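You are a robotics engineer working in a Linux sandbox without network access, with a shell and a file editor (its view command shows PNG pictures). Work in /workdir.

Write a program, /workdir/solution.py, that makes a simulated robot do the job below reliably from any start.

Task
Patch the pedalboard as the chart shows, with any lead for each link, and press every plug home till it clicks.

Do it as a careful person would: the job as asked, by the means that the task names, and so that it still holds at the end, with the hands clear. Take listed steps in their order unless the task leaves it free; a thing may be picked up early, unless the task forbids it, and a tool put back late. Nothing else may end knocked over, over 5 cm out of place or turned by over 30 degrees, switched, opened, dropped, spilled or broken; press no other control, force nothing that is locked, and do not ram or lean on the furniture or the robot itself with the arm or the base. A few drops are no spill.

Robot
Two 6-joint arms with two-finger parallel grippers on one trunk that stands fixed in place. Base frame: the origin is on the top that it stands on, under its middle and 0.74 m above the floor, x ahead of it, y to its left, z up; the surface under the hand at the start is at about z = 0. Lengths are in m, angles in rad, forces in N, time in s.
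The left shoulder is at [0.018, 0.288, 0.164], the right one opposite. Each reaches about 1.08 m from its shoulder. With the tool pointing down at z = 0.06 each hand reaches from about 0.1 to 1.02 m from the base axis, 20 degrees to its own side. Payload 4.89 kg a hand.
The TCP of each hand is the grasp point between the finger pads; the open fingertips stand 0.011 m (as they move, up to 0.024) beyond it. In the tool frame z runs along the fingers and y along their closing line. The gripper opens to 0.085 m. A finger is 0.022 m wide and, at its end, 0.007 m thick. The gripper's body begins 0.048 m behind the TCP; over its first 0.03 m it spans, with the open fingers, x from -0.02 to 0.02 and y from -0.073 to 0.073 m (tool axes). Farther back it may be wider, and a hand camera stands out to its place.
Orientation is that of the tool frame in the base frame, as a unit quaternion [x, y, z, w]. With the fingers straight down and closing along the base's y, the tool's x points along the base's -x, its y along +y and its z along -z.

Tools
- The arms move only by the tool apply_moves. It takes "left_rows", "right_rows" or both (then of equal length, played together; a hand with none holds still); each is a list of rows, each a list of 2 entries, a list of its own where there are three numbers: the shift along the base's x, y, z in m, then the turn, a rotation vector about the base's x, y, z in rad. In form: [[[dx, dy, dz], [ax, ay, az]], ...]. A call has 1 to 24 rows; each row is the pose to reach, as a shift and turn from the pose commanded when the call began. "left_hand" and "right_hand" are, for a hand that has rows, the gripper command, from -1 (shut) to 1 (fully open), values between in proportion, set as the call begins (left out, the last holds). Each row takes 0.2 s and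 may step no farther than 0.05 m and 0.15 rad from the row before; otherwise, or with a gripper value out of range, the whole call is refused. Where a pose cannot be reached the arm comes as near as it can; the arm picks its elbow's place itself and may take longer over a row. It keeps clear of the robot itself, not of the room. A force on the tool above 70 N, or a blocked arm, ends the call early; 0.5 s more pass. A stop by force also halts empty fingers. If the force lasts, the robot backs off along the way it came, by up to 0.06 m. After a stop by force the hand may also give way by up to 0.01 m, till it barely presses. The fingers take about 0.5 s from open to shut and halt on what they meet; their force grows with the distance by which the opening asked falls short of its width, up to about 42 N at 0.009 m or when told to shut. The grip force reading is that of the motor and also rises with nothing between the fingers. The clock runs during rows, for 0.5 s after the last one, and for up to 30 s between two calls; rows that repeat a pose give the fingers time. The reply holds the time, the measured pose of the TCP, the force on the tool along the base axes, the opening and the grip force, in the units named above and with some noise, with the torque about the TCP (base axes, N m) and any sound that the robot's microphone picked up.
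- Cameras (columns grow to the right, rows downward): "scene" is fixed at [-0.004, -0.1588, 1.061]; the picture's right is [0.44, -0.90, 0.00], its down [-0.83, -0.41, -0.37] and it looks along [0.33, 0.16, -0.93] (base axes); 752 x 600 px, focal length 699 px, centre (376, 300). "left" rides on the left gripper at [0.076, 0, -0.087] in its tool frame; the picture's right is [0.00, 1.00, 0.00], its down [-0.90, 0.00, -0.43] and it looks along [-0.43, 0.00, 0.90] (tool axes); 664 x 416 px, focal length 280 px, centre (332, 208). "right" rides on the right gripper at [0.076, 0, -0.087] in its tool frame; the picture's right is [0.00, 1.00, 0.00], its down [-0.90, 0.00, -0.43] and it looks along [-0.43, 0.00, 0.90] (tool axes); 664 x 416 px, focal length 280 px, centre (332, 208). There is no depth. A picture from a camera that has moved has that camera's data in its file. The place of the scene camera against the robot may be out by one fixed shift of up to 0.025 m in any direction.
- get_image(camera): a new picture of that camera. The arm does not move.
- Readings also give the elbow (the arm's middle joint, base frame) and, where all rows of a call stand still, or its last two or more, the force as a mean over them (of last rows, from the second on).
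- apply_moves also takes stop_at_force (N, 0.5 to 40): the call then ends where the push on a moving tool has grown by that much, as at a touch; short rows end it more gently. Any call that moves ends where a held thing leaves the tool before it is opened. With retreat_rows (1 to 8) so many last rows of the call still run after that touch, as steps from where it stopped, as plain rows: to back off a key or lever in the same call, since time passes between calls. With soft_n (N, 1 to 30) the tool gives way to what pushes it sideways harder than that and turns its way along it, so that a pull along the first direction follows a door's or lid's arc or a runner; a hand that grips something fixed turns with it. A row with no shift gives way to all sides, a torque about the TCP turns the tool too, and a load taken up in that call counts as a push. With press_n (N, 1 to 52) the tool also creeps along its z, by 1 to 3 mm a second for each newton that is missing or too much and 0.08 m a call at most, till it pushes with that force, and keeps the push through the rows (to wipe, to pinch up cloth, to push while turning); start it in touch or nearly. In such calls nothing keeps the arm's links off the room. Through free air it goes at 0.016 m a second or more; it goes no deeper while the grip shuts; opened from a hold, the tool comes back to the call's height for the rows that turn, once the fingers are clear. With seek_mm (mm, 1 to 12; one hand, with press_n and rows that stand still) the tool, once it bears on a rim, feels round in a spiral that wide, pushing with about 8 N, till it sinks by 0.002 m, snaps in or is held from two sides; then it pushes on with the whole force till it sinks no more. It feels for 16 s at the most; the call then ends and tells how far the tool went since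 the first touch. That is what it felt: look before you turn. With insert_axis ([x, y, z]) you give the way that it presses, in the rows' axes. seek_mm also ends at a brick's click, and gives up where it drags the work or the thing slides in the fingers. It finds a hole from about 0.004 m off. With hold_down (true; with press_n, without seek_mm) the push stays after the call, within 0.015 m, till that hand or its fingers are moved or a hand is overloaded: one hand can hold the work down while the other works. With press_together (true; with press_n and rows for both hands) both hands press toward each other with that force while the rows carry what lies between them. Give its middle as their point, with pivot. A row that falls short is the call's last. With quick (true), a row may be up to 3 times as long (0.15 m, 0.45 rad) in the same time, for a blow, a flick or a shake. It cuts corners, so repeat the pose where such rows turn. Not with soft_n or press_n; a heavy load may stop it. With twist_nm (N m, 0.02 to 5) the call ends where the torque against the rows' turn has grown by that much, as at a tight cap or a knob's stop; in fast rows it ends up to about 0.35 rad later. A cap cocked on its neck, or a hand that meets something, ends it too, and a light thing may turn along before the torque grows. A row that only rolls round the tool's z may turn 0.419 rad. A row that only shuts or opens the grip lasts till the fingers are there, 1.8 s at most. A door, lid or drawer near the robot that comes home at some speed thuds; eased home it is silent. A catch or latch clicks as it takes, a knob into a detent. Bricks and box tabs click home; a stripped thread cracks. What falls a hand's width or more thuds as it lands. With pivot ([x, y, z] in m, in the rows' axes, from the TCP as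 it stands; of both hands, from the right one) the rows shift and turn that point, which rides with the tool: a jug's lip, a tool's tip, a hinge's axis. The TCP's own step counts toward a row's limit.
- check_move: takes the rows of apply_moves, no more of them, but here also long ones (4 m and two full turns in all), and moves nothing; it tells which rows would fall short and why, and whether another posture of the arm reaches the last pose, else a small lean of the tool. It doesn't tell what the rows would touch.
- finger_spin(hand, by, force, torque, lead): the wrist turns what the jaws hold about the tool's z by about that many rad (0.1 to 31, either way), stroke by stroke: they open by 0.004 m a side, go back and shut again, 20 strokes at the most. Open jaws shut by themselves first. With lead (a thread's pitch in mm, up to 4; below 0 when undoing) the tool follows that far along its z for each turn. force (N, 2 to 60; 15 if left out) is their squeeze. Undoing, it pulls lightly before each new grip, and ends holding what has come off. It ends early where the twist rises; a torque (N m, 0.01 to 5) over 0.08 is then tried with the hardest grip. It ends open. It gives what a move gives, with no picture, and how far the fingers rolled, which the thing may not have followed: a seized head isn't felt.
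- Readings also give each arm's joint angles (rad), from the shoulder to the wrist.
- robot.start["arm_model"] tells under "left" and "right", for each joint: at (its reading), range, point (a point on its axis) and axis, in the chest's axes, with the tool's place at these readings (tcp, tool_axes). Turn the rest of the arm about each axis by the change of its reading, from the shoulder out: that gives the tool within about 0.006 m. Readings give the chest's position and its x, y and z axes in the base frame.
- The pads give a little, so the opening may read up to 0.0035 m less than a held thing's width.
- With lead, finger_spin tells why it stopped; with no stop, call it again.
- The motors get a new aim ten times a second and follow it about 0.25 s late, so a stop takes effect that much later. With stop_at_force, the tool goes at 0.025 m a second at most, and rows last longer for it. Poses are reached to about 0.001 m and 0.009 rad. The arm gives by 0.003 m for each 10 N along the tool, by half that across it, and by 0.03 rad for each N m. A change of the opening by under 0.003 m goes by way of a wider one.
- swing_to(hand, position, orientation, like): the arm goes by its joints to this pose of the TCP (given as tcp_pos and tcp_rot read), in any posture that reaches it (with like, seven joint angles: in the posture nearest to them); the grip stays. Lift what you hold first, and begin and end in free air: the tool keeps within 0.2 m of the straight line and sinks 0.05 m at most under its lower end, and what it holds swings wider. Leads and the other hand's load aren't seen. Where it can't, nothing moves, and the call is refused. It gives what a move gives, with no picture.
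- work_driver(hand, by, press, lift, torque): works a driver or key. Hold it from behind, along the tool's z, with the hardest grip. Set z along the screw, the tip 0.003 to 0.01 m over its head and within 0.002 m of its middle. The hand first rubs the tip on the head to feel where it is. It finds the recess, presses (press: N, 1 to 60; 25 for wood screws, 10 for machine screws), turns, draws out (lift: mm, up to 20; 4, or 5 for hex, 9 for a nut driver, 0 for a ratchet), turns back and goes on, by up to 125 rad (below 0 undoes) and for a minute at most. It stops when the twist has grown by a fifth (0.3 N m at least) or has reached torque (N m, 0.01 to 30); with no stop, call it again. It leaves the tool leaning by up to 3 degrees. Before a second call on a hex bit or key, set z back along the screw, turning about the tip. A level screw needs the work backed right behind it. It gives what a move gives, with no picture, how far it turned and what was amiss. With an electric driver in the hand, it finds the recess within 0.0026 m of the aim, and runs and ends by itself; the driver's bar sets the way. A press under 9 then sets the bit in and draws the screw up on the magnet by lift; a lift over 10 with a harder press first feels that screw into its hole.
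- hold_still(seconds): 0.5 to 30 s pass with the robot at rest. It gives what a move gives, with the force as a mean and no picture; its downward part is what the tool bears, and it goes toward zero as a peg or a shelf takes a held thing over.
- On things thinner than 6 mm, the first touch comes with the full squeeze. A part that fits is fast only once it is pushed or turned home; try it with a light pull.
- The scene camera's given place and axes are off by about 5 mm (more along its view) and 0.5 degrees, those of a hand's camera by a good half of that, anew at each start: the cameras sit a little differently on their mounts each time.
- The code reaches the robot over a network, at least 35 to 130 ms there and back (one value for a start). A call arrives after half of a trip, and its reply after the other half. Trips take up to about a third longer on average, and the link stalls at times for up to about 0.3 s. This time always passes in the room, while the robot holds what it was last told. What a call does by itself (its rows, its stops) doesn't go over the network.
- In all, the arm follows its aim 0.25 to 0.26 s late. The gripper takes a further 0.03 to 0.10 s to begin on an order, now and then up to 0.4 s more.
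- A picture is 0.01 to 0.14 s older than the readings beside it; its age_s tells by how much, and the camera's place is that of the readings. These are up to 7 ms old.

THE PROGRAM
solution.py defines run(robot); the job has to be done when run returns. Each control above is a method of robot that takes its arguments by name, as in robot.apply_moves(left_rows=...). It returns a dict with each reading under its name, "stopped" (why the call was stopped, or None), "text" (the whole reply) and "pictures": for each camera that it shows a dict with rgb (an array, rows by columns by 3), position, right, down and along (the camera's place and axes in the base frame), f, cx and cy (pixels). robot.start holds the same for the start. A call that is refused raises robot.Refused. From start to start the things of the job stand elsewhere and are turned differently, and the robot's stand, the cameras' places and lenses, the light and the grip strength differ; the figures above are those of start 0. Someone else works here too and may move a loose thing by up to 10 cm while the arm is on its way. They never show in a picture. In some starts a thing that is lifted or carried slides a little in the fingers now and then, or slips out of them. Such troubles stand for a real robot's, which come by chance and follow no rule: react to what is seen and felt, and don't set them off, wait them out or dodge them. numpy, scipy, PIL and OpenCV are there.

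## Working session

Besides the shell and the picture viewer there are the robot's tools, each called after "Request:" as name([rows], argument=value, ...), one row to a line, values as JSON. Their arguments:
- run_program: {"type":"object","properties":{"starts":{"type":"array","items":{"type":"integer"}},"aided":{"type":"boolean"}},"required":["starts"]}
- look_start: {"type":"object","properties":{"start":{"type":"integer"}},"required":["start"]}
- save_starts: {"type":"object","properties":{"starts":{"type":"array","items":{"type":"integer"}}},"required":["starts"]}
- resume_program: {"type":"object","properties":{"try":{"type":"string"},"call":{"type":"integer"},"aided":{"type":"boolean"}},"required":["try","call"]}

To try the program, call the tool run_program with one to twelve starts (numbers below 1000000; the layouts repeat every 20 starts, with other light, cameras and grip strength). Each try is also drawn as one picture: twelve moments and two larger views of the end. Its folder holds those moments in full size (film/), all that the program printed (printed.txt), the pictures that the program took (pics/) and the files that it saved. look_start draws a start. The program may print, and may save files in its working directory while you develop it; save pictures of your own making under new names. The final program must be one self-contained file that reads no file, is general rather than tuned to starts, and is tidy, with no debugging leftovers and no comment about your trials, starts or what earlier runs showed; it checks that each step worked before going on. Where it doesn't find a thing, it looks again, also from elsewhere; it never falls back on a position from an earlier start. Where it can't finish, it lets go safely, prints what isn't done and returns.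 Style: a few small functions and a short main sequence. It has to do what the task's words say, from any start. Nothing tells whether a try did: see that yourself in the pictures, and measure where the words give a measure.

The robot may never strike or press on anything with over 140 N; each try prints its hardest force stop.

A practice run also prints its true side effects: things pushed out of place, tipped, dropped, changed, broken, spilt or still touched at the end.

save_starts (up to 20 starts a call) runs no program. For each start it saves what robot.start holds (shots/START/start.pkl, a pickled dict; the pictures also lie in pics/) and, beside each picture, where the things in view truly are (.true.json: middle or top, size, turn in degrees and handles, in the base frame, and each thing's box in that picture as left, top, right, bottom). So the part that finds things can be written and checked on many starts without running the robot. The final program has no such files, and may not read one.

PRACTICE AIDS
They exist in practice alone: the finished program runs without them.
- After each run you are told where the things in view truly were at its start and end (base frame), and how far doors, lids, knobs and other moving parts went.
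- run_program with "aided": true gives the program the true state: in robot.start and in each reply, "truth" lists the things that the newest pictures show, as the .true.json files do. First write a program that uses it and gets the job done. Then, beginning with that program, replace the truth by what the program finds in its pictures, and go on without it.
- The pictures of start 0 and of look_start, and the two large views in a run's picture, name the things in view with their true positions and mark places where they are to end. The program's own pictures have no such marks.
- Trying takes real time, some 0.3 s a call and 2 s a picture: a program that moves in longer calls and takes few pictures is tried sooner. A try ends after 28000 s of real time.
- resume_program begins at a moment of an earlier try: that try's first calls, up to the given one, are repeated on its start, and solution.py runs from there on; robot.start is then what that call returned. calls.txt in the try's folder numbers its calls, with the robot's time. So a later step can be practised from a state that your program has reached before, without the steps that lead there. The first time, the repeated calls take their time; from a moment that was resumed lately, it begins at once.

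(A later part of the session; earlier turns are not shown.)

```bash
cd /workdir && cat src/h_skills.py src/i_pick.py
```

```text
# ---------------------------------------------------------------- how a hand holds a plug

@dataclass
class Grip:
    """How a hand holds a plug: its barrel's middle in the tool frame, and the lean at which it points straight down."""
    offset: np.ndarray
    lean: float
    trusted: bool = True

    def pose(self, middle, yaw, tilt=0.0):
        """The pose that puts the plug there, its cord end tipped forward by `tilt`."""
        pose = Pose(np.array(middle, float), yaw, self.lean - tilt)
        return pose.moved(-pose.turn.apply(self.offset))

    def plug(self, place, turn):
        a = np.radians(self.lean)
        return Plug(place + turn.apply(self.offset), turn.apply([-np.sin(a), 0, -np.cos(a)]))

    def serves(self):
        """Whether the hand would stay clear of the board with the plug home."""
        spare = self.pose((TIP - SHAFT) * UP, 0).place[2] - fingertip_drop(self.lean)
        return self.trusted and 15 < self.lean < 45 and 0.002 < spare < 0.025


def fingertip_drop(lean):
    """How far the shut fingers reach below the TCP."""
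    return 0.024 * np.cos(np.radians(lean)) + 0.011 * abs(np.sin(np.radians(lean)))


def upright_grip(lean=CATCH_LEAN):
    return Grip(Pose(0, 0, lean).turn.inv().apply([0.005, 0, -0.018]), lean)


def table_grip(lean):
    """The grip on a lying plug that keeps the fingertips just off the table."""
    return Grip(UP * (fingertip_drop(lean) - 0.005) / np.cos(np.radians(lean)), lean + 90, False)


def fit_grip(sights):
    """How a hand holds its plug, from (picture, the hand's place, its turn), the side view first; or None."""
    def plugs(p, place, turn):
        """From rows of the tip's place in the tool frame and the grip's lean."""
        lean = np.radians(p[:, 3])
        axes = np.c_[-np.sin(lean), np.zeros(len(p)), -np.cos(lean)]
        return place + turn.apply(p[:, :3] + TIP * axes), turn.apply(axes)

    def edges(p, width):
        return np.array([outline_score(view, *plugs(p, *pose), SHAFT_OUTLINE, width) for view, *pose in sights])

    x, z, lean = grid(span(0.02, 0.0015), 0.018 + span(0.024, 0.0015), CATCH_LEAN + span(40, 4)).T
    guesses = np.c_[x + TIP * np.sin(np.radians(lean)), 0 * x, z + TIP * np.cos(np.radians(lean)), lean]
    scores = shaft_score(sights[0][0], *plugs(guesses, *sights[0][1:]))
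    p = guesses[scores.argmax()]
    for width in (2, 1.2, 0.7):
        p, _ = climb(lambda p: edges(p, width).mean(0), p, np.array([0.0004, 0.0004, 0.0004, 1]) * width, 2)
    DEBUG['grip'] = scores.max(), edges(p[None], 0.7).ravel()
    if scores.max() < 0.2 or edges(p[None], 0.7).min() < 0.35:
        return None
    return Grip(plugs(p[None], np.zeros(3), Rotation.identity())[0][0], p[3])


# ---------------------------------------------------------------- lifting a lead off the table

HAND_SHAPE = np.vstack([grid([-x, x], [-y, 0, y], [z]) for x, y, z in
                        [(0.011, 0.026, 0.02), (0.014, 0.042, -0.015), (0.02, 0.06, -0.048), (0.04, 0.065, -0.08)]]
                       + [grid([0.1], [-0.025, 0.025], [-0.075])])


def rest_pose(hand):
    return sided(hand, 0.36, 0.3, 0.45, -30, 0)


def swing(rig, hand, angles):
    """Turn an arm about its base through these angles, outward, to clear or cover the table beside that base."""
    for angle in angles:
        rig.go({hand: sided(hand, *(BASE + 0.4 * heading(angle))[:2], 0.5, angle)})


def swing_back(rig, hand):
    out = bearing(rig.pose[hand].place * [1, SIDE[hand], 1] - BASE)
    if out > 50:
        swing(rig, hand, [angle for angle in (100, 60, 15) if angle < out - 5])
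        rig.go({hand: rest_pose(hand)})


def fits(bench, pose):
    """Whether a half-open hand has room there, beside the board and the chart."""
    points = pose.place + pose.turn.apply(HAND_SHAPE)
    return np.all((bench.board.distance(points) > 0.003) | (points[:, 2] > 0.085)) and np.all(bench.behind_chart(points) < -0.02)


def clears_shoulder(hand, grip, pose):
    """Whether a held plug's tip can rise from there past the base and the shoulder of its own arm."""
    mirror = np.array([1, SIDE[hand], 0])
    tip = grip.plug(pose.place, pose.turn).at(-TIP) * mirror - BASE
    wrist = (pose.place - 0.26 * pose.turn.apply(UP)) * mirror - BASE
    shoulder = SHOULDER * heading(bearing(wrist) - np.degrees(np.arccos(min(SHOULDER / np.linalg.norm(wrist), 1))))
    return min(np.linalg.norm(tip), unlike(tip, shoulder)) > 0.1


@dataclass
class Way:
    """The poses by which a hand comes down to a lying plug, and by which it lifts it."""
    grip: Grip
    down: list  # from high above to just over the plug
    grasp: Pose
    top: Pose


def pick_way(rig, bench, hand, plug):
    """A way for this hand to take a lying plug and lift its lead, or None."""
    facing = bearing(plug.middle * [1, SIDE[hand], 1] - BASE) * SIDE[hand]
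    yaw = facing + wrap(bearing(plug.axis) - facing)
    for along, skew, lean in itertools.product((0, 0.009), (0, 15, -15), (-15, -30, 0, -40)):
        grip = table_grip(lean)
        grasp = grip.pose(plug.at(along), yaw + skew, 90)
        outs = [grasp.moved(ahead * heading(grasp.yaw) + 0.045 * UP) for ahead in (0, 0.03, 0.06, 0.09)]
        out = next((pose for pose in outs if clears_shoulder(hand, grip, pose)), None)
        if out is None or not fits(bench, grasp) or not fits(bench, out):
            continue
        low, hover = grasp.moved(0.025 * UP), out.moved(0.075 * UP)
        near = [hover, out, low, grasp, grasp.moved(-0.006 * plug.axis)]
        if not rig.reaches({hand: [Pose(rig.pose[hand].place, grasp.yaw, lean), *near]}):
            continue
        for share in (0.0, 0.2, 0.4, 0.6):
            top = blend(hover, hang_pose(hand, grip), share)
            top.place[2] = 0.58
            above = Pose(np.r_[top.place[:2], 0.38], grasp.yaw, lean)
            if rig.reaches({hand: [above, *near, low, out, hover.moved(-0.012 * plug.axis), blend(hover, top, 0.5), top]}):
                return Way(grip, [above, hover, out, low], grasp, top)
    return None


def choose_plug(rig, bench, plugs):
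    """A hand, a plug and a way to it. An arm can't reach close to its base; there it makes room for the other."""
    rig.go({hand: rest_pose(hand) for hand in HANDS}, gap=AJAR)
    sides = {hand: [plug for plug in plugs if SIDE[hand] * plug.middle[1] > 0] for hand in HANDS}
    for plug in plugs:
        hand = "left" if plug.middle[1] > 0 else "right"
        way = pick_way(rig, bench, hand, plug)
        if way:
            return hand, plug, way
    for side in filter(sides.get, HANDS):
        hand = OTHER[side]
        swing(rig, side, (15, 60, 100, 140))
        rig.go({hand: sided(hand, 0.33, 0.0, 0.42)})
        for plug in sides[side]:
            way = pick_way(rig, bench, hand, plug)
            if way:
                return hand, plug, way
        rig.go({hand: rest_pose(hand)})
        swing_back(rig, side)
    return None


def approach(rig, bench, hand, plug, way):
    """Hover over a lying plug and look again, following it if it has been moved. Gives the way on from there."""
    for _ in range(3):
        for pose in way.down[:2]:
            rig.go({hand: pose})
        found = [seen for seen in lying_plugs(rig.look(hand), plug.middle, 0.15, 0.15) if seen.score > 0.42 and lies_free(bench, seen)]
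        DEBUG['log']('hover', plug, found)
        if not found:
            break
        expected, plug = plug, min(found, key=lambda seen: unlike(seen.middle, plug.middle))
        way = pick_way(rig, bench, hand, plug)
        if way is None:
            break
        if unlike(plug.middle, expected.middle) < 0.02 and plug.axis @ expected.axis > 0.9:
            return way
    raise Trouble("the plug is not where it was seen, or not in reach")


def take_plug(rig, hand, way):
    """Grip a lying plug and lift its lead by it."""
    for pose in way.down[2:]:
        rig.go({hand: pose})
    rig.move({hand: way.grasp}, pace=0.005, stop_at_force=10)
    if rig.pose[hand].place[2] < way.grasp.place[2] + 0.003:
        rig.grip([hand], 0, 4)
    if rig.holds(hand):
        rig.grips[hand] = way.grip
    else:
        rig.grip([hand], AJAR)
    for pose in way.down[:0:-1]:
        rig.go({hand: pose})
    if hand not in rig.grips:
        raise Trouble("the fingers missed the plug")
    rig.go({hand: way.top}, calm=True)


def pick_up(rig, bench):
    for shift in ELSEWHERE:
        plugs = loose_plugs(rig, bench, shift)
        DEBUG['log']('loose', *['%s %d %.2f' % (p.middle[:2].round(3), bearing(p.axis), p.score) for p in plugs])
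        choice = choose_plug(rig, bench, plugs)
        if choice:
            hand, plug, way = choice
            bench.tried.append(plug.middle)
            return take_plug(rig, hand, approach(rig, bench, hand, plug, way))
    raise Trouble("no loose plug is in sight and in reach")
```

```bash
cd /workdir && cat src/j_hang.py src/k_plug.py src/m_job.py
```

```text
# ---------------------------------------------------------------- passing a lead from hand to hand

def facing_lead(hand, grip, back, height, tilt=0.0):
    """The pose that holds a plug `back` short of where leads hang, facing that place."""
    yaw = -SIDE[hand] * INWARD
    return grip.pose(HANG_AT - back * heading(yaw) + height * UP, yaw, tilt)


def hang_pose(hand, grip):
    """The pose from which the lead's other plug hangs at about HANG_AT."""
    tilt = np.clip(45, grip.lean + 5, grip.lean + 15)
    return facing_lead(hand, grip, 0.073, 0.265 + 0.0008 * tilt, tilt)


def find_hanging(rig, hand):
    """Where the hanging plug will come to rest: between its places in two pictures half a sway apart."""
    for back, height in [(0.08, 0.02), (0.1, 0.05), (0.07, 0.0)]:
        rig.go({hand: facing_lead(hand, upright_grip(), back, height)}, gap=OPEN)
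        views = [rig.look(hand)]
        time.sleep(0.5)
        views.append(rig.look(hand))
        plugs = [hanging_plug(view, HANG_AT, 0.065) for view in views]
        DEBUG['log']('far', *plugs)
        if all(plugs) and abs(plugs[0].middle[2] - plugs[1].middle[2]) < 0.02:
            return np.mean([plug.middle for plug in plugs], 0)
    raise Trouble("no plug hangs from the lead")


def close_in(rig, hand):
    """Bring the open fingers round the barrel of the plug that hangs between them. Gives the grip that this makes."""
    grip = upright_grip()
    for _ in range(5):
        pose = rig.pose[hand]
        wanted = grip.plug(pose.place, pose.turn).middle
        plug = hanging_plug(rig.look(hand), wanted, 0.04)
        if plug is None:
            raise Trouble("the hanging plug is not between the fingers")
        left = heading(pose.yaw + 90)
        ahead, aside, up = np.array([heading(pose.yaw), left, UP]) @ (plug.middle - wanted)
        DEBUG['log']('lean %.1f %.1f %.1f' % (ahead * 1e3, aside * 1e3, up * 1e3), grip.lean, plug)
        if abs(ahead) < 0.006 and abs(aside) < 0.022 and abs(up) < 0.004:
            return grip
        if ahead > 0.004:  # the cord leans on the gripper's body, and less so with more lean
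            grip = upright_grip(min(grip.lean + ahead / 0.00185, 42))
        rig.go({hand: grip.pose(plug.middle - left * aside * (abs(aside) < 0.022), pose.yaw)}, pace=0.003)
        rig.wait(0.6)
    raise Trouble("the hanging plug does not come to rest in the fingers")


def catch(rig, hand):
    """Take the plug that hangs from the other hand. The hand goes a little past it, so that its body stills the cord."""
    holder = OTHER[hand]
    hang = hang_pose(holder, rig.grips[holder])
    if unlike(rig.pose[holder].place, hang.place) > 0.015:
        rig.go({holder: hang}, calm=True)
    swing_back(rig, hand)
    middle, yaw = find_hanging(rig, hand), -SIDE[hand] * INWARD
    rig.go({hand: upright_grip().pose(middle - 0.04 * heading(yaw), yaw)})
    rig.go({hand: upright_grip().pose(middle + 0.01 * heading(yaw), yaw)}, pace=0.008)
    rig.wait(1.0)
    grip = close_in(rig, hand)
    rig.grip([hand], 0, 4)
    if not rig.holds(hand):
        raise Trouble("the fingers missed the hanging plug")
    rig.grips[hand] = grip


def hold_level(rig):
    """Hold the two plugs side by side, with the cord slack between them."""
    rig.go({hand: facing_lead(hand, grip, 0.1, 0.16, grip.lean - 28) for hand, grip in rig.grips.items()})


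def let_hang(rig, hand):
    """Lower this hand's plug till it hangs from the other hand, and let it go."""
    grip, holder = rig.grips[hand], OTHER[hand]
    hold_level(rig)
    rig.go({hand: facing_lead(hand, grip, 0.0, 0.01, min(15, grip.lean - 40)), holder: hang_pose(holder, rig.grips[holder])})
    del rig.grips[hand]
    rig.grip([hand], OPEN)


def showing_poses(hand, grip, height, yaw):
    """Poses in which the other hand's camera sees this hand's plug from the side, against the wall."""
    middle = np.array([0.38, SIDE[hand] * 0.02, height])
    sight = SIDE[hand] * (90 - yaw)
    camera = Pose(middle - 0.02 * UP - 0.19 * heading(sight), sight - SIDE[hand] * 28, 58)
    return {hand: grip.pose(middle, -SIDE[hand] * yaw), OTHER[hand]: camera.moved(-camera.turn.apply(CAMERA_AT))}


def measure_grips(rig):
    """Measure how each hand holds its plug, with the other hand's camera and its own."""
    hold_level(rig)
    for height, yaw in [(0.48, 45), (0.53, 38)]:
        sights = {hand: [] for hand in HANDS}
        for hand in HANDS:
            watcher = OTHER[hand]
            rig.go(showing_poses(hand, rig.grips[hand], height, yaw))
            view = rig.look(watcher)
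            sights[hand].insert(0, (view, *rig.measured(hand)))
            sights[watcher].append((view, *rig.measured(watcher)))
        grips = {hand: fit_grip(sights[hand]) for hand in HANDS}
        DEBUG['log']('grips', grips)
        if all(grips.values()):
            break
    for hand, grip in grips.items():
        rig.grips[hand] = grip or replace(rig.grips[hand], trusted=False)
    if not all(grip.serves() for grip in rig.grips.values()):
        raise Trouble("a plug sits badly in the fingers")


# ---------------------------------------------------------------- plugging in

def over(grip, socket, yaw, height):
    """The pose that holds the plug upright with its tip this high over a socket."""
    return grip.pose(socket + (TIP + height) * UP, yaw)


def plugging_yaws(rig, bench, sockets):
    """Headings at which both hands reach their sockets."""
    for inward in sorted(itertools.product((15, 25, 5, 35), repeat=2), key=lambda pair: sum(abs(a - 17) for a in pair)):
        yaws = {hand: bench.board.yaw - SIDE[hand] * angle for hand, angle in zip(HANDS, inward)}
        if rig.reaches({hand: [over(rig.grips[hand], sockets[hand], yaws[hand], height) for height in (0.17, 0.03, -SHAFT - 0.01)]
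                        for hand in HANDS}):
            return yaws
    max(rig.grips.values(), key=lambda grip: grip.lean).trusted = False
    raise Trouble("the sockets are out of reach with these grips")


def press_home(rig, hand, socket, yaw):
    """Guide the plug into its socket, and press till it clicks."""
    grip, clicks = rig.grips[hand], rig.clicks

    def depth():
        return socket[2] - grip.plug(*rig.measured(hand)).at(-TIP)[2]

    hole = find_hole(rig.look(hand), socket, 0.005)
    DEBUG['log']('hole', None if hole is None else (hole - socket) * 1000)
    rig.go({hand: over(grip, socket, yaw, 0.004)}, pace=0.01)
    rig.resync(hand)
    rig.go({hand: over(grip, socket, yaw, 0.003)})
    rig.move({hand: over(grip, socket, yaw, -0.012)}, pace=0.003, stop_at_force=8)
    DEBUG['log']('depth', depth())
    if depth() < 0.006:
        rig.apply(**{hand + "_rows": [STILL] * 3}, press_n=10, seek_mm=5, insert_axis=[0, 0, -1])
        rig.resync(hand)
        DEBUG['log']('sought depth', depth())
    if depth() < 0.006:
        raise Trouble("the plug did not enter its socket")
    for force in (28, 38):
        rig.move({hand: rig.pose[hand].moved((depth() - SHAFT - force / 3500) * UP)}, pace=0.004, stop_at_force=force)
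        DEBUG['log']('home depth', depth(), rig.clicks - clicks)
        if rig.clicks > clicks and depth() > SHAFT - 0.004:
            return
    raise Trouble("the plug did not click")


def back_off(rig, hands):
    """Open the fingers a little, and draw them back along the tool."""
    for hand in hands:
        rig.grips.pop(hand, None)
    rig.grip(hands, 0.025)
    rig.go({hand: rig.pose[hand].moved(-0.06 * rig.pose[hand].turn.apply(UP)) for hand in hands}, pace=0.015)


def plug_in(rig, bench, link):
    sockets = dict(zip(HANDS, bench.board.sockets[sorted(link)]))
    yaws = plugging_yaws(rig, bench, sockets)
    for height in (0.17, 0.03):
        rig.go({hand: over(rig.grips[hand], sockets[hand], yaws[hand], height) for hand in HANDS}, pace=0.03)
    for hand in HANDS:
        press_home(rig, hand, sockets[hand], yaws[hand])


# ---------------------------------------------------------------- the job

def patch(rig, bench, link):
    """Make one link, going on from whatever the hands hold."""
    if not rig.grips:
        pick_up(rig, bench)
    for hand in HANDS:
        if hand not in rig.grips:
            catch(rig, hand)
    for hand in HANDS:
        if not rig.grips[hand].serves():
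            let_hang(rig, hand)
            catch(rig, hand)
    measure_grips(rig)
    plug_in(rig, bench, link)


def recover(rig):
    """After a step has failed: see which hands still hold a plug, and bring all up into free air."""
    rig.wait(1.0)
    for hand in HANDS:
        rig.resync(hand)
    rig.grips = {hand: grip for hand, grip in rig.grips.items() if rig.holds(hand)}
    empty = [hand for hand in HANDS if hand not in rig.grips]
    shut = [hand for hand in empty if rig.gap(hand) < 0.02]
    if shut:
        rig.grip(shut, 0.025)
    for hand in empty:
        if rig.grips and unlike(rig.pose[hand].place, HANG_AT) < 0.1:
            rig.go({hand: rig.pose[hand].moved(-0.1 * heading(rig.pose[hand].yaw))}, pace=0.02)
    rise(rig, 0.35)
    for hand in sorted(empty, key=lambda hand: SIDE[hand] * rig.pose[hand].place[1]):
        swing_back(rig, hand)
        rig.go({hand: rest_pose(hand)})


def put_down(rig, bench):
    """Lay a lead that is still held on the table, beside the board."""
    if len(rig.grips) == 2:
        let_hang(rig, "left")
        rig.go({"left": rig.pose["left"].moved(-0.1 * heading(rig.pose["left"].yaw))})
        rig.go({"left": rest_pose("left")})
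    for hand, grip in list(rig.grips.items()):
        y, lean = min(bench.board.middle[1] + SIDE[hand] * 0.31, 0.38), min(grip.lean - 90, 0) * (grip.lean > 45)
        for x, z in [(0.24, 0.55), (0.24, 0.36), (0.33, 0.1)]:
            rig.go({hand: Pose(np.array([x, y, z]), 0, lean)}, calm=True)
        rig.move({hand: rig.pose[hand].moved(-0.07 * UP)}, pace=0.005, stop_at_force=3)
        del rig.grips[hand]
        rig.grip([hand], AJAR)
        rise(rig, 0.38)


def make_link(rig, bench, link):
    """Try a link several times over. Tells whether both plugs clicked."""
    for attempt in range(10):
        try:
            if attempt:
                recover(rig)
            if attempt == 6:
                put_down(rig, bench)
            patch(rig, bench, link)
        except Trouble as trouble:
            print("trying again:", trouble)
            DEBUG['log']('TROUBLE', trouble)
            continue
        back_off(rig, HANDS)
        rig.go({hand: rig.pose[hand].moved([-0.02, 0, 0.22]) for hand in HANDS})
        return True
    return False


def job(robot):
    rig = Rig(robot)
    bench = study(rig)
    DEBUG['calib'] = bench.board.middle, bench.board.yaw, rig.mounts
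    for link in bench.links:
        if not make_link(rig, bench, link):
            print("not done:", link)
            recover(rig)
            put_down(rig, bench)
            break
    rig.go({hand: rest_pose(hand) for hand in HANDS})
```

```bash
cd /workdir && cat src/b_view.py src/c_board.py src/g_survey.py
```

```text
# ---------------------------------------------------------------- pictures

class View:
    """A picture and the place of its camera, corrected for how the camera sits on its mount."""

    def __init__(self, camera, picture, mount=np.zeros(6)):
        self.camera = camera
        self.image = np.log(np.asarray(picture["rgb"], np.float32) + 15)
        self.f = picture["f"]
        self.centre = np.array([picture["cx"], picture["cy"]]) - 0.5
        self.told_place = np.array(picture["position"])
        self.told_axes = Rotation.from_matrix([picture[k] for k in ("right", "down", "along")]).as_matrix()
        self.correct(mount)

    def correct(self, mount):
        self.place = self.told_place + mount[:3] @ self.told_axes
        self.axes = Rotation.from_rotvec(mount[3:]).as_matrix() @ self.told_axes

    def project(self, points):
        local = (points - self.place) @ self.axes.T
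        return self.centre + self.f * local[..., :2] / np.maximum(local[..., 2:], 1e-3)

    def shows(self, points):
        """Which points lie in the picture and clear of the camera's own open fingers."""
        pixels = self.project(points)
        inside = np.all((pixels > 2) & (pixels < np.array(self.image.shape[1::-1]) - 3), -1)
        across, down = np.moveaxis((pixels - self.centre) / self.f, -1, 0)
        finger = (abs(across) > 0.35) & (down > np.maximum(0.14, 0.5 * abs(across) - 0.12)) | (down > 0.66)
        return inside & ~finger

    def colours(self, points):
        """The logarithms of the colours at which these points in space appear."""
        pixels = self.project(points).astype(np.float32)
        flat = pixels.reshape(-1, 2)
        padded = np.resize(flat, (-(-len(flat) // 1024), 1024, 2))
        found = cv2.remap(self.image, padded, None, cv2.INTER_LINEAR, borderMode=cv2.BORDER_REPLICATE)
        return found.reshape(-1, 3)[:len(flat)].reshape(*pixels.shape[:-1], 3)


def level_patch(centre, half_x, half_y, step):
    """Points of a level grid, indexed by x and y."""
    xs, ys = span(half_x, step), span(half_y, step)
    return centre + grid(xs, ys, [0.0]).reshape(len(xs), len(ys), 3)


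def disc_mean(image, radius):
    size = int(radius) + 1
    kernel = np.clip(radius + 0.5 - np.hypot(*np.mgrid[-size:size + 1, -size:size + 1]), 0, 1)
    return cv2.filter2D(image, -1, kernel / kernel.sum(), borderType=cv2.BORDER_REPLICATE)


def shifted(image, offset):
    """The image as read at an offset (rows, columns) from each pixel."""
    return np.roll(image, -np.round(offset[:2]).astype(int), (0, 1))


def dark_spots(view, points, step, inner, outer):
    """How much darker each point of a grid is than nearly all of a circle round it."""
    light = view.colours(points).mean(-1)
    smooth = disc_mean(light, 0.001 / step)
    circle = np.sort([shifted(smooth, heading(a) * outer / step) for a in range(0, 360, 30)], 0)
    return np.clip(circle[1] - disc_mean(light, inner / step), 0, None) * view.shows(points)


def climb(score, start, steps, rounds=4):
    """Maximise score(rows of parameters) near start, on ever finer grids."""
    moves = grid(*[(0, -1, 1)] * len(start)) * steps
    for _ in range(rounds):
        for _ in range(8):
            scores = score(start + moves)
            start = start + moves[scores.argmax()]
            if scores.argmax() == 0:
                break
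        moves = moves / 2
    return start, scores.max()


def softly(x, half):
    """Rises from 0 toward 1, and is a half at x = half."""
    x = np.maximum(x, 0)
    return x / (x + half)


# ---------------------------------------------------------------- the board and the chart

@dataclass
class Board:
    middle: np.ndarray  # of the row of sockets
    yaw: float

    @property
    def sockets(self):
        """OUT and IN of each pedal, from left to right."""
        return self.at(0.0, SOCKET_ROW)

    def at(self, ahead, left):
        return self.middle + np.multiply.outer(ahead, heading(self.yaw)) + np.multiply.outer(left, heading(self.yaw + 90))

    def distance(self, points):
        """How far points lie outside the board's outline, as seen from above."""
        offset = points - self.at(-0.044, 0.0)
        ahead, left = abs(offset @ heading(self.yaw)) - 0.075, abs(offset @ heading(self.yaw + 90)) - 0.205
        return np.hypot(np.maximum(ahead, 0), np.maximum(left, 0))


def find_board(views):
    """The row of ten sockets in pictures from above, or None."""
    step = 0.001
    points = level_patch(np.array([0.38, 0.0, SOCKET_Z]), 0.28, 0.42, step)
    holes = np.max([dark_spots(view, points, step, 0.002, 0.0057) for view in views], 0)
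    holes = cv2.dilate(np.minimum(holes, 0.5).astype(np.float32), np.ones((5, 5)))
    holes = cv2.GaussianBlur(holes, None, 1.0)[::2, ::2]
    best, board = 0.33, None
    for yaw in span(45, 0.5):
        score = sum(shifted(holes, heading(yaw + 90) * s / (2 * step)) for s in SOCKET_ROW) / len(SOCKET_ROW)
        if score.max() > best:
            best, board = score.max(), Board(points[::2, ::2].reshape(-1, 3)[score.argmax()], yaw)
    return board


def find_hole(view, near, reach):
    """The middle of the empty socket within reach of a point, or None."""
    step = 0.0004
    points = level_patch(near, reach + 0.008, reach + 0.008, step)
    holes = dark_spots(view, points, step, 0.002, 0.0057) * (np.linalg.norm(points - near, axis=-1) < reach)
    if holes.max() < 0.35:
        return None
    hole = points.reshape(-1, 3)[holes.argmax()]
    for _ in range(3):
        points = level_patch(hole, 0.006, 0.006, step / 2)
        radius = np.linalg.norm(points - hole, axis=-1)
        light = view.colours(points).mean(-1)
        dark, ring = np.median(light[radius < 0.002]), np.percentile(light[abs(radius - 0.0055) < 0.0005], 25)
        weight = np.clip((ring - light) / max(ring - dark, 0.1) * 2 - 0.4, 0, 1) * (radius < 0.0052)
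        if not weight.any():
            return None
        hole = np.average(points.reshape(-1, 3), 0, weight.ravel())
    return hole if view.shows(points).all() else None


def fit_board(views, board, reach):
    """Fit the board's place and both hand cameras' mounts to the sockets seen. Gives None where they don't agree."""
    seen = []
    for view in views:
        holes = {i: find_hole(view, socket, reach) for i, socket in enumerate(board.sockets) if view.shows(socket)}
        holes = {i: hole for i, hole in holes.items() if hole is not None}
        if holes:
            seen.append((view, list(holes), view.project(np.array(list(holes.values())))))

    def unpack(p):
        return Board(p[:3], p[3]), dict(zip(HANDS, p[4:].reshape(2, 6)))

    def misses(p):
        fitted, mounts = unpack(p)
        for view, _, _ in seen:
            view.correct(mounts[view.camera])
        pixels = [(view.project(fitted.sockets[which]) - at).ravel() / 0.3 for view, which, at in seen]
        return np.concatenate([*pixels, p[4:] / np.tile([0.004] * 3 + [0.008] * 3, 2), [(p[2] - SOCKET_Z) / 0.002]])

    fit = least_squares(misses, np.r_[board.middle, board.yaw, np.zeros(12)], loss="soft_l1",
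                        x_scale=np.r_[[0.001] * 3, 0.3, [0.002] * 12])
    count = len(fit.fun) - 13
    if count < 40 or np.median(abs(fit.fun[:count])) > 2:
        return None
    DEBUG['fit'] = fit, seen
    return unpack(fit.x)


def chart_points(places, up, left):
    """Points on the chart's sloping face, for rows of (x, y, yaw) of the middle of its foot."""
    foot = places[:, None, :] * [1, 1, 0]
    ahead, across = heading(places[:, None, 2]), heading(places[:, None, 2] + 90)
    return foot + up.reshape(-1, 1) * (0.485 * ahead + 0.875 * UP) + left.reshape(-1, 1) * across


def label_points(places, ups, lefts):
    """Points round the middle of each label, indexed by place, label (row by row, OUT then IN) and point."""
    row, column, up, left = grid(0.038 + 0.052 * np.arange(PEDALS), [0.12, -0.12], ups, lefts).T
    return chart_points(places, row + up, column + left).reshape(len(places), 2 * PEDALS, -1, 3)


def chart_score(view, places):
    """How well the picture shows bright paper all round coloured labels."""
    inside = np.concatenate([label_points(places, [-0.013, 0.013], [-0.04, 0.04]), label_points(places, [0.013], [-0.064, 0.064])], 2)
    around = np.concatenate([label_points(places, [-0.026, 0.026], [-0.04, 0.04]), label_points(places, [0.013], [-0.081, 0.081])], 2)
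    darker = (view.colours(around) - view.colours(inside)).max(-1)
    return (softly(darker, 0.4) * view.shows(inside) * view.shows(around)).mean((1, 2))


def label_colours(view, place):
    """The colours of the labels against their paper, NaN for those out of sight."""
    inside = label_points(place[None], [-0.0145, 0.0145], span(0.06, 0.01))[0]
    paper = label_points(place[None], [-0.026, 0.026], span(0.06, 0.01))[0]
    shown = view.shows(inside) & view.shows(paper)
    against = view.colours(inside) - view.colours(paper)
    return np.array([np.median(c[s], 0) if s.sum() > 6 else [np.nan] * 3 for c, s in zip(against, shown)])


def pedal_colours(views, board):
    points = np.array([board.at(*grid([-0.003, 0, 0.003], y + np.array([-0.003, 0, 0.003])).T) for y in SOCKET_ROW.reshape(-1, 2).mean(1)])
    colours = [np.median(view.colours(points), 1) for view in views if view.shows(points).all()]
    return np.median([c - c.mean(0) for c in colours], 0) if colours else None


def read_chart(views, pedals):
    """The chart's place and its links as (OUT socket, IN socket), by the labels' colours; or None."""
    places = grid(np.arange(0.3, 0.7, 0.008), span(0.3, 0.02), span(20, 5))
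    readings = []
    for view in views:
        scores = np.concatenate([chart_score(view, part) for part in np.array_split(places, 8)])
        tops = [climb(lambda p: chart_score(view, p), places[i], [0.004, 0.008, 2]) for i in np.argsort(-scores)[:8]]
        place, score = max(tops, key=lambda top: top[1])
        DEBUG.setdefault('chart', []).append((place, score))
        if score > 0.25:
            readings.append((score, place, label_colours(view, place)))
    if not readings:
        return None
    labels = np.ma.median(np.ma.masked_invalid([colours for _, _, colours in readings]), 0).filled(np.nan)
    columns = []
    for column in (labels[0::2], labels[1::2]):
        unlike = np.linalg.norm((column - column.mean(0))[:, None] - pedals, axis=-1)
        if np.isnan(unlike).any() or len(set(unlike.argmin(1))) < PEDALS:
            return None
        DEBUG.setdefault('margin', []).append((np.sort(unlike, 1)[:, 0].max(), np.diff(np.sort(unlike, 1)[:, :2]).min()))
        columns.append(unlike.argmin(1))
    return max(readings, key=lambda r: r[0])[1], [(2 * out, 2 * into + 1) for out, into in zip(*columns)]


# ---------------------------------------------------------------- looking round

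LOOKOUTS = np.array([(0.42, 0.38, 0.38, 0, -15), (0.33, 0.16, 0.40, 0, 10), (0.22, 0.16, 0.36, 0, -20)])
ELSEWHERE = np.array([(0, 0, 0, 0, 0), (-0.03, 0.04, 0.04, -15, 5), (-0.01, -0.02, -0.02, 15, -5)])


@dataclass
class Bench:
    board: Board
    chart: np.ndarray  # x, y and yaw of the middle of its foot
    links: list
    tried: list = field(default_factory=list)  # where plugs have been reached for

    def behind_chart(self, points):
        """How far points lie behind the chart's face, level; very negative beside it."""
        offset = points - np.r_[self.chart[:2], 0]
        ahead, left = offset @ heading(self.chart[2]), offset @ heading(self.chart[2] + 90)
        return np.where(abs(left) < 0.22, ahead - 0.554 * offset[..., 2], -1.0)


def look_from(rig, goals):
    rig.go(goals, gap=OPEN)
    return [rig.look(hand) for hand in goals]


def survey(rig, shift):
    """Pictures of the whole table from above."""
    return [view for where in LOOKOUTS + shift for view in look_from(rig, both(*where))]


def close_views(rig, board):
    """Pictures of the sockets from several sides, which tell how the cameras sit on their mounts."""
    views = []
    for yaw, lean, ahead, height in [(0, 0, 0.02, 0.17), (-55, 0, 0.01, 0.1), (0, 25, -0.01, 0.1), (55, 0, 0.01, 0.1), (0, -12, 0.02, 0.16)]:
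        views += look_from(rig, {hand: Pose(board.at(ahead, SIDE[hand] * 0.135) + height * UP, board.yaw + SIDE[hand] * yaw, lean)
                                 for hand in HANDS})
    return views


def study(rig):
    """Find the board, read the chart, and learn how the cameras sit."""
    for shift in ELSEWHERE:
        rise(rig, 0.42)
        views = survey(rig, shift)
        board = find_board(views[2:])
        if board is None:
            continue
        views += close_views(rig, board)
        rough = fit_board(views, board, 0.009)
        fine = rough and fit_board(views, rough[0], 0.004)
        if fine:
            board, rig.mounts = fine
            chart = read_chart(views[2:4], pedal_colours(views, board))
            if chart:
                return Bench(board, *chart)
    raise Trouble("the board or its chart could not be made out")


def loose_plugs(rig, bench, shift):
    """The plugs that lie on the table, the easiest to take first."""
    rise(rig, 0.38)
    plugs = agreed([plugs_in_view(view) for view in survey(rig, shift)])
    return sorted(filter(lambda plug: lies_free(bench, plug), plugs), key=lambda plug: -ease(bench, plug))


def lies_free(bench, plug):
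    return bench.board.distance(plug.middle) > 0.02 and bench.behind_chart(plug.middle) < -0.02


def ease(bench, plug):
    tries = sum(unlike(place, plug.middle) < 0.015 for place in bench.tried)
    return min(plug.score, 0.62) + 5 * min(bench.board.distance(plug.middle), 0.08) - 0.2 * abs(plug.middle[1]) - 0.3 * tries


def rise(rig, height):
    """Raise the hands that are lower than this, straight up."""
    goals = {hand: pose.moved((height - pose.place[2]) * UP) for hand, pose in rig.pose.items() if pose.place[2] < height - 0.02}
    if goals:
        rig.go(goals)
```

```bash
cd /workdir && cat src/d_plug.py; echo ------; cat dev/hook.py dev/lg.py dev/env.py dev/mk.sh dev/main.py; echo; cat dev/e8.py; head -c 900 dev/layouts.py; ls runs
```

```text
# ---------------------------------------------------------------- plugs

@dataclass
class Plug:
    middle: np.ndarray  # of the barrel
    axis: np.ndarray  # from the tip toward the cord
    score: float = 0.0

    def at(self, along):
        return self.middle + np.multiply.outer(along, self.axis)


class Sampler:
    """Reads a picture on many supposed plugs at once, at places in mm: along, across and toward the camera."""

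    def __init__(self, view, middles, axes):
        across = unit(np.cross(axes, middles - view.place))
        self.view, self.middles, self.frames = view, middles, np.stack([axes, across, np.cross(axes, across)], 1)

    def at(self, places):
        return self.view.colours(self.middles[:, None] + places / 1000 @ self.frames)

    def __call__(self, along, across):
        return self.at(grid(np.atleast_1d(along), np.atleast_1d(across), [0])).reshape(-1, np.size(along), np.size(across), 3)


def unlike(a, b):
    return np.linalg.norm(a - b, axis=-1)


def plug_score(view, middles, axes):
    """How much the picture shows a smooth barrel between a black boot and a thin shaft, from 0 to 1."""
    read = Sampler(view, middles, axes)
    barrel, boot, shaft = [-8, -3, 2, 7, 12], [19, 22, 25], [-22, -28, -34, -40]
    core = read(barrel, [-3, 0, 3])
    rough = unlike(core, core.mean(1, keepdims=True)).mean((1, 2)) + 0.3 * unlike(core[:, :, 1], core.mean(2)).mean(1)
    sides = np.maximum(unlike(read(barrel, [-5, 5]), read(barrel, [-9, 9])),
                       unlike(read(barrel, [-4, 4]), read(barrel, [-7.5, 7.5]))).mean(1).min(1)
    black = read(boot, 0).mean(-1)[..., 0]
    beside = (read(boot, [-7.5, 7.5]).mean(-1).min(2) - black).mean(1)
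    ends = read([13, 31], 0).max(-1)[..., 0] - read([19, 25], 0).max(-1)[..., 0]
    thin = unlike(read(shaft, [-1, 1]), read(shaft, [-4.5, 4.5])).mean(1).min(1)
    metal = unlike(read([-12, -14, -16, -19, -23], 0), core[:, :, 1:2].mean(1, keepdims=True)).max((1, 2))
    around = read([-52, -38, -31, -24, 22, 28], [-8, 8]).reshape(len(middles), -1, 3)
    busy = unlike(around, np.median(around, 1, keepdims=True)).mean(1)
    return (softly(sides, 0.1) * softly(beside, 0.25) * softly(ends, 0.25).prod(1) * softly(thin, 0.06) * softly(metal, 0.1)
            / (1 + (rough / 0.12) ** 2) / (1 + (busy / 0.6) ** 2)) ** 0.5


def lying_plugs(view, centre, half_x, half_y, height=0.007):
    """The plugs that lie level at this height in a patch of the picture, the clearest first."""
    step = 0.0015
    points = level_patch(np.r_[centre[:2], height], half_x, half_y, step)
    spots = dark_spots(view, points, step, 0.002, 0.0095).astype(np.float32)
    peaks = (spots == cv2.dilate(spots, np.ones((7, 7)))) & (spots > 0.3)
    plugs = []

    def score(p):
        return plug_score(view, np.c_[p[:, :2], np.full(len(p), height)], heading(p[:, 2]))

    for boot in points[peaks][np.argsort(-spots[peaks])[:50]]:
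        yaw, back = grid(span(180, 6), [0.019, 0.022, 0.025]).T
        guesses = np.c_[(boot - back[:, None] * heading(yaw))[:, :2], yaw]
        scores = score(guesses)
        if scores.max() > 0.25:
            p, top = climb(score, guesses[scores.argmax()], [0.001, 0.001, 3], 3)
            plugs.append(Plug(np.r_[p[:2], height], heading(p[2]), top))
    return distinct([plug for plug in plugs if view.shows(plug.at(np.array([-0.04, 0.03]))).all()])


def distinct(plugs):
    """The best of the plugs found at each place, the clearest first."""
    kept = []
    for plug in sorted(plugs, key=lambda plug: -plug.score):
        if all(unlike(plug.at(0.022), other.at(0.022)) > 0.014 for other in kept):
            kept.append(plug)
    return kept


def flanks(alongs, radii):
    """Points (along, across, toward) on both sides of a round part, each with the way across its edge."""
    return [(a, side * r, 0, 0, side, 0) for a, r in np.broadcast(alongs, radii) for side in (1, -1)]


def rim(along, radius, acrosses):
    return [(along, b, np.sqrt(radius ** 2 - b ** 2), -1, 0, 0) for b in acrosses]


SHAFT_OUTLINE = np.array(flanks(np.arange(-42, -21, 3), 3.17) + rim(-46, 1.2, [-1.2, -0.4, 0.4, 1.2])
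                         + rim(-16, 6.8, [-5.5, -4.8, 4.8, 5.5]) + flanks([-14.5, -12.5], 7))
WHOLE_OUTLINE = np.array([*SHAFT_OUTLINE, *flanks(np.arange(-10, 15, 2), 6.8), *flanks([19, 22, 25], [4.1, 3.7, 3.3]),
                          *rim(16, 4.5, [-3, -1, 1, 3]), *rim(27.7, 2.2, [-1, 1]), *rim(-11, 7, [-3, 0, 3])])


def outline_score(view, middles, axes, outline, reach):
    """How much the colour changes across the outline, within `reach` mm to each side; from 0 to 1."""
    read = Sampler(view, middles, axes)
    inner, outer = (np.exp(read.at(outline[:, :3] + side * reach * outline[:, 3:])) for side in (-1, 1))
    return softly(unlike(inner, outer), 30).mean(1)


def hanging_score(view, middles, axes):
    """How much the picture shows a smooth barrel under a black boot, whatever is behind them."""
    read = Sampler(view, middles, axes)
    barrel = [-9, -5, -1, 3, 7]
    core = read(barrel, [-4, 0, 4])
    rough = unlike(core, core.mean(1, keepdims=True)).mean((1, 2)) + 0.3 * unlike(core[:, :, 1], core.mean(2)).mean(1)
    sides = unlike(read(barrel, [-5, 5]), read(barrel, [-9, 9])).mean(1).min(1)
    black = read([17, 20, 24], 0).max(-1).max((1, 2))
    beside = read([20, 23, 26], [-7, 7]).max(-1).mean(1).min(1) - black
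    ends = np.c_[core.max(-1).mean((1, 2)), read(31, 0).max((1, 2, 3))] - black[:, None]
    return (softly(sides, 0.1) * softly(beside, 0.3) * softly(ends, 0.3).prod(1) / (1 + (rough / 0.15) ** 2)) ** 0.5


def hanging_plug(view, near, reach):
    """The plug that hangs tip down within reach of a point, or None."""
    sight = unit(near - view.place)
    across = unit(np.cross(UP, sight))
    level = np.array([across, np.cross(across, UP)])
    frame = np.array([across, np.cross(sight, across)])

    def plugs(p):
        """From rows of: across and up as seen at the near point, extra distance as a share, and two tilts."""
        middles = view.place + (near + p[:, :2] @ frame - view.place) * (1 + p[:, 2:3])
        return middles, unit(UP + p[:, 3:] @ level[:p.shape[1] - 3])

    def rough(p):
        return hanging_score(view, *plugs(p))

    def fine(p, width):
        return outline_score(view, *plugs(p), WHOLE_OUTLINE, width) - 0.1 * p[:, 4] ** 2

    places = grid(span(reach, 0.002), span(reach, 0.003), [0.0], [0.0])
    boots = Sampler(view, *plugs(places))([19, 22], 0).max((1, 2, 3))
    places = places[(boots < np.percentile(boots, 35)) & view.shows(plugs(places)[0] + 0.025 * UP)]
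    guesses = (places[:, None] + grid([0], [0], [-0.25, 0, 0.25], span(0.6, 0.15))).reshape(-1, 4)
    guesses[:, 0] -= 0.02 * guesses[:, 3] / (1 + guesses[:, 2])
    scores = np.concatenate([rough(part) for part in np.array_split(guesses, 10)])
    found = []
    for p in guesses[np.argsort(-scores)[:6]]:
        p = np.r_[climb(rough, p, [0.001, 0.001, 0.06, 0.06], 2)[0], 0]
        for width in (1.5, 0.7):
            p, edges = climb(lambda p: fine(p, width), p, np.array([0.0005, 0.0007, 0.025, 0.025, 0.08]) * width, 2)
        if abs(p[2]) < 0.45:
            found.append(Plug(*[part[0] for part in plugs(p[None])], np.sqrt(max(edges, 0) * rough(p[None])[0])))
    return max([plug for plug in found if plug.score > 0.45], key=lambda plug: plug.score, default=None)


def shaft_score(view, middles, axes):
    """How much the picture shows a shaft and the barrel's shoulder, dark against a bright wall."""
    read = Sampler(view, middles, axes)
    shaft = read([-42, -36, -30, -24], [-5.5, 0, 5.5]).mean(-1)
    beside = (shaft[:, :, ::2].min(2) - shaft[:, :, 1]).min(1)
    tip = read([-49, -43], 0).mean(-1)[..., 0]
    shoulder = read([-19.5, -14], [-5.2, 5.2]).mean(-1)
    return softly(beside, 0.1) * softly(tip[:, 0] - tip[:, 1], 0.1) * (0.5 + softly(shoulder[:, 0] - shoulder[:, 1], 0.1).mean(1) / 2)


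def plugs_in_view(view):
    """The plugs on the table round the middle of a picture taken from above."""
    along = view.axes[2]
    return lying_plugs(view, view.place - along * view.place[2] / along[2], 0.28, 0.36)


def agreed(sightings):
    """From the plugs seen in each of several pictures, the likely ones, scored by their two best pictures."""
    plugs = []
    for plug in itertools.chain(*sightings):
        scores = sorted(max([other.score for other in seen if unlike(other.middle, plug.middle) < 0.014 and other.axis @ plug.axis > 0.9], default=0)
                        for seen in sightings)
        if plug.score == scores[-1] > 0.4:
            plugs.append(Plug(plug.middle, plug.axis, plug.score + 0.3 * scores[-2]))
    return distinct(plugs)
------
# ---- dev hooks
import pickle, time, json, sys
np.set_printoptions(precision=4, suppress=True, linewidth=170)
class Spy:
    def __init__(s, robot):
        s.r=robot; s.start=robot.start; s.Refused=robot.Refused; s.n=0; s.f=open('log.txt','w'); s.truth=robot.start.get('truth'); s.pics=[]; s.t=0; s.t0=time.time(); s.last=robot.start
    def __getattr__(s,name):
        fn=getattr(s.r,name)
        def call(**k):
            r=fn(**k); s.n+=1; s.t=r.get('time',s.t)
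            if 'truth' in r: s.truth=r['truth']
            if 'left_tcp_pos' in r: s.last=r
            if name=='get_image':
                s.pics.append(dict(n=s.n,cam=k['camera'],tag=(who(),k['camera'],None),truth=r.get('truth'),read={a:b for a,b in s.last.items() if a.startswith(('left_','right_'))}))
                s.log('pic',k['camera'],who())
            else:
                extra=[l for l in r['text'].split('\n') if not l.startswith(('left_','right_','chest','time','head pan','left joints','right joints'))]
                hs=[h for h in HANDS if h+'_rows' in k]
                s.log(who(),name,{a:(len(b) if a.endswith('rows') else b) for a,b in k.items()},r.get('stopped') or '',extra or '',
                      *[ '| %s %s F%s g%.4f'%(h[0],np.array(r[h+'_tcp_pos']),r[h+'_ft_force'],r[h+'_finger_gap']) for h in hs if h+'_tcp_pos' in r])
            return r
        return call
    def log(s,*a):
        print(s.n,'t%.1f'%s.t,'r%d'%(time.time()-s.t0),*a,file=s.f,flush=True)
    def done(s):
        pickle.dump(s.pics,open('pics.pkl','wb'))
def who():
    f=sys._getframe(2)
    while f.f_code.co_name in ('call','apply','move','go','grip','wait','look','look_from','reaches','<listcomp>','<dictcomp>'): f=f.f_back
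    return f.f_code.co_name
import sys,re
f=sys.argv[1]; pat=sys.argv[2] if len(sys.argv)>2 else '.'; w=int(sys.argv[3]) if len(sys.argv)>3 else 150
lo,hi=(map(int,sys.argv[4].split('-')) if len(sys.argv)>4 else (0,1e9))
for l in open(f'/workdir/runs/{f}/log.txt'):
    if not l[0].isdigit(): continue
    if re.search(pat,l) and lo<=int(l.split()[0])<=hi:
        l=re.sub(r"'head pan[^\]]*\]'|Plug\(middle=|axis=|score=|np\.float32|(?<=\.\d{4})\d+|apply_moves |np\.float64|array|_rows'|'|r\d+ ",'',l.rstrip()); l=re.sub(r'\s+',' ',l); print(l[:w])
import sys,glob,pickle,time,json,os
import numpy as np
from PIL import Image
np.set_printoptions(precision=4, suppress=True, linewidth=170)
src=''.join(open(f).read() for f in sorted(glob.glob('/workdir/src/[a-x]_*.py')))
exec(compile(src,'src','exec'))
def load(f):
    p=json.load(open(f.replace('.png','.json'))); p['rgb']=np.array(Image.open(f).convert('RGB')); return p
def view(f,mount=np.zeros(6)):
    return View(f.split('_')[-1][:-4],load(f),mount)
def survey(s):
    d=f'/workdir/runs/0{11 if s<10 else 12}_start{s}'
    fs=[f for f in sorted(glob.glob(d+'/pics/*.png')) if '/000_' not in f]
    return [view(f) for f in fs], pickle.load(open(d+'/truth.pkl','rb'))
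def save(a,name='a',scale=1):
    a=np.clip(a,0,255).astype(np.uint8)
    if scale!=1: a=cv2.resize(a,None,fx=scale,fy=scale,interpolation=cv2.INTER_CUBIC if scale>1 else cv2.INTER_AREA)
    Image.fromarray(a).save(f'/workdir/dev/{name}.png')
def tile(ims,cols):
    h=max(i.shape[0] for i in ims);w=max(i.shape[1] for i in ims)
    S=np.zeros((h*(-(-len(ims)//cols)),w*cols,3))
    for k,i in enumerate(ims): S[h*(k//cols):h*(k//cols)+i.shape[0],w*(k%cols):w*(k%cols)+i.shape[1]]=i
    return S
def truths(s):
    out=[]
    for c in ('scene','left','right'):
        j=json.load(open(f'/workdir/shots/{s}/pics/000_{c}.true.json'))
        out+= j if isinstance(j,list) else j.get('things',j)
    return out+[t for T in survey(s)[1] for t in T]
def true_plugs(s):
    out=[]
    for t in truths(s):
        if 'jack plug' in t['name']:
            a=heading(t['yaw']+90.0); c=np.array(t['centre'])+a*0.009
            if not any(np.linalg.norm(c-o[1])<0.008 for o in out): out.append((t['name'].split()[0],c,a,t['tilt']))
    return out
exec(open('/workdir/dev/aid.py').read())
def shots(run,tags=None):
    d='/workdir/runs/'+run; P=pickle.load(open(d+'/pics.pkl','rb'))
    fs=[f for f in sorted(glob.glob(d+'/pics/*.png')) if '/000_' not in f][-len(P):]
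    mounts=pickle.load(open(d+'/calib.pkl','rb'))[2] if os.path.exists(d+'/calib.pkl') else {}
    out=[]
    for p,f in zip(P,fs):
        assert f.endswith(p['cam']+'.png')
        t=p['tag']; t0=t[0] if isinstance(t,tuple) else t
        if tags is None or t0 in tags:
            p['file']=f; p['view']=view(f,mounts.get(p['cam'],np.zeros(6))); out.append(p)
    return out
def rgb(v): return np.exp(v.image)-15
def tcp(p,h): return np.array(p['read'][h+'_tcp_pos']),Rotation.from_quat(p['read'][h+'_tcp_rot'])
def true_plug(p):
    """centre and unsigned axis of the tagged plug"""
    _,hand,col=p['tag']; place,R=tcp(p,hand)
    c,a,t=min(true_ends(p['truth'],col)[0],key=lambda e:unlike(e[0],place-0.03*UP))
    return c,a
def rectify(v,m,a,s=5,lo=-52,hi=36,w=16):
    al=np.arange(lo*s,hi*s)/s; ac=np.arange(-w*s,w*s)/s
    return np.exp(Sampler(v,m[None],a[None])(al,ac)[0])-15
cd /workdir; cat src/[a-x]_*.py dev/hook.py "$@" > solution.py; python -m py_compile solution.py
def run(robot):
    robot=Spy(robot); DEBUG['log']=robot.log
    try: job(robot)
    except Trouble as e: print('TROUBLE',e)
    finally:
        robot.done(); pickle.dump(DEBUG.get('calib'),open('calib.pkl','wb'))

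def run(robot):
    robot=Spy(robot); rig=Rig(robot); log=robot.log; DEBUG['log']=log
    rise(rig,0.42); rig.go({h:rest_pose(h) for h in HANDS},gap=AJAR)
    left=[]
    def tell(s,col,how,p,way): log('RES',s,col,how,p.middle[:2].round(2),int(bearing(p.axis)),'lean',way.grasp.lean,'skew %d'%wrap(way.grasp.yaw-bearing(p.axis)),'ahead %.2f'%unlike(way.down[2].place[:2],way.grasp.place[:2]))
    for s,(bm,by,ch,plugs) in LAYOUTS.items():
        bench=Bench(Board(np.array(bm),by),np.array(ch),[])
        for col in sorted({p[0] for p in plugs}):
            ps=sorted([Plug(np.array(p[1]),heading(p[2]),0.7) for p in plugs if p[0]==col],key=lambda p:-ease(bench,p))
            hand='left' if ps[0].middle[1]>0 else 'right'
            if min(unlike(p.middle*[1,SIDE[hand],1],BASE) for p in ps)>0.27: continue
            for p in ps:
                way=pick_way(rig,bench,hand,p)
                if way: tell(s,col,'own',p,way); break
            else: left.append((s,col,hand,bench,ps))
    for side in HANDS:
        hand=OTHER[side]; swing(rig,side,(15,60,100,140)); rig.go({hand:sided(hand,0.33,0,0.42)})
        for s,col,h,bench,ps in left:
            if h!=side: continue
            for p in ps:
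                way=pick_way(rig,bench,hand,p)
                if way: tell(s,col,'cross',p,way); break
            else: log('RES',s,col,'NONE',[p.middle[:2] for p in ps])
        rig.go({hand:rest_pose(hand)}); swing_back(rig,side)
LAYOUTS={0: ([0.274, 0.048, 0.0635], 1.5, [(0.441), (-0.052), 0.0], [('red', [0.054, 0.2826, 0.007], 4.0), ('red', [0.057, 0.2386, 0.007], 4.0), ('yellow', [0.2115, 0.3489, 0.007], 19.0), ('yellow', [0.2255, 0.3079, 0.007], 19.0), ('purple', [0.102, -0.1664, 0.007], 4.0), ('purple', [0.104, -0.2104, 0.007], 4.0), ('grey', [0.16, -0.2726, 0.007], -4.0), ('grey', [0.157, -0.3166, 0.007], -4.0), ('pink', [0.234, -0.4172, 0.007], 5.0), ('pink', [0.238, -0.4612, 0.007], 5.0)]), 1: ([0.352, 0.108, 0.0635], 3.5, [(0.523), (-0.049), 7.0], [('red', [0.1602, 0.3253, 0.007], -24.000000000000004), ('yellow', [0.2477, 0.4065, 0.007], 16.0), ('yellow', [0.2597, 0.3645, 0.007], 16.0), ('grey', [0.248, -0.2339, 0.007], 26.999999999999996), ('grey', [0.268, -0.2729, 0.007], 26.999999999999996), ('pink', [0.3515, -0.3471, 0.007], -20.0), ('pink', [0.3375, -0.3891, 0.007], -20.0), ('red', [0.1422, 0.2853, 002_start4
003_start4
004_start4
005_start4
006_start4
007_start4
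008_start4
009_start4
010_start1
011_start0
011_start1
011_start2
011_start3
011_start4
011_start5
011_start6
011_start7
011_start8
011_start9
012_start10
012_start11
012_start12
012_start13
012_start14
012_start15
012_start16
012_start17
012_start18
012_start19
013_start11
013_start14
013_start16
013_start2
013_start8
013_start9
014_start0
015_start0
016_start8
017_start8
018_start0
018_start8
019_start2
019_start8
020_start20
020_start22
020_start28
020_start31
021_start0
022_start40
022_start41
022_start43
022_start45
022_start49
022_start51
022_start53
022_start54
```

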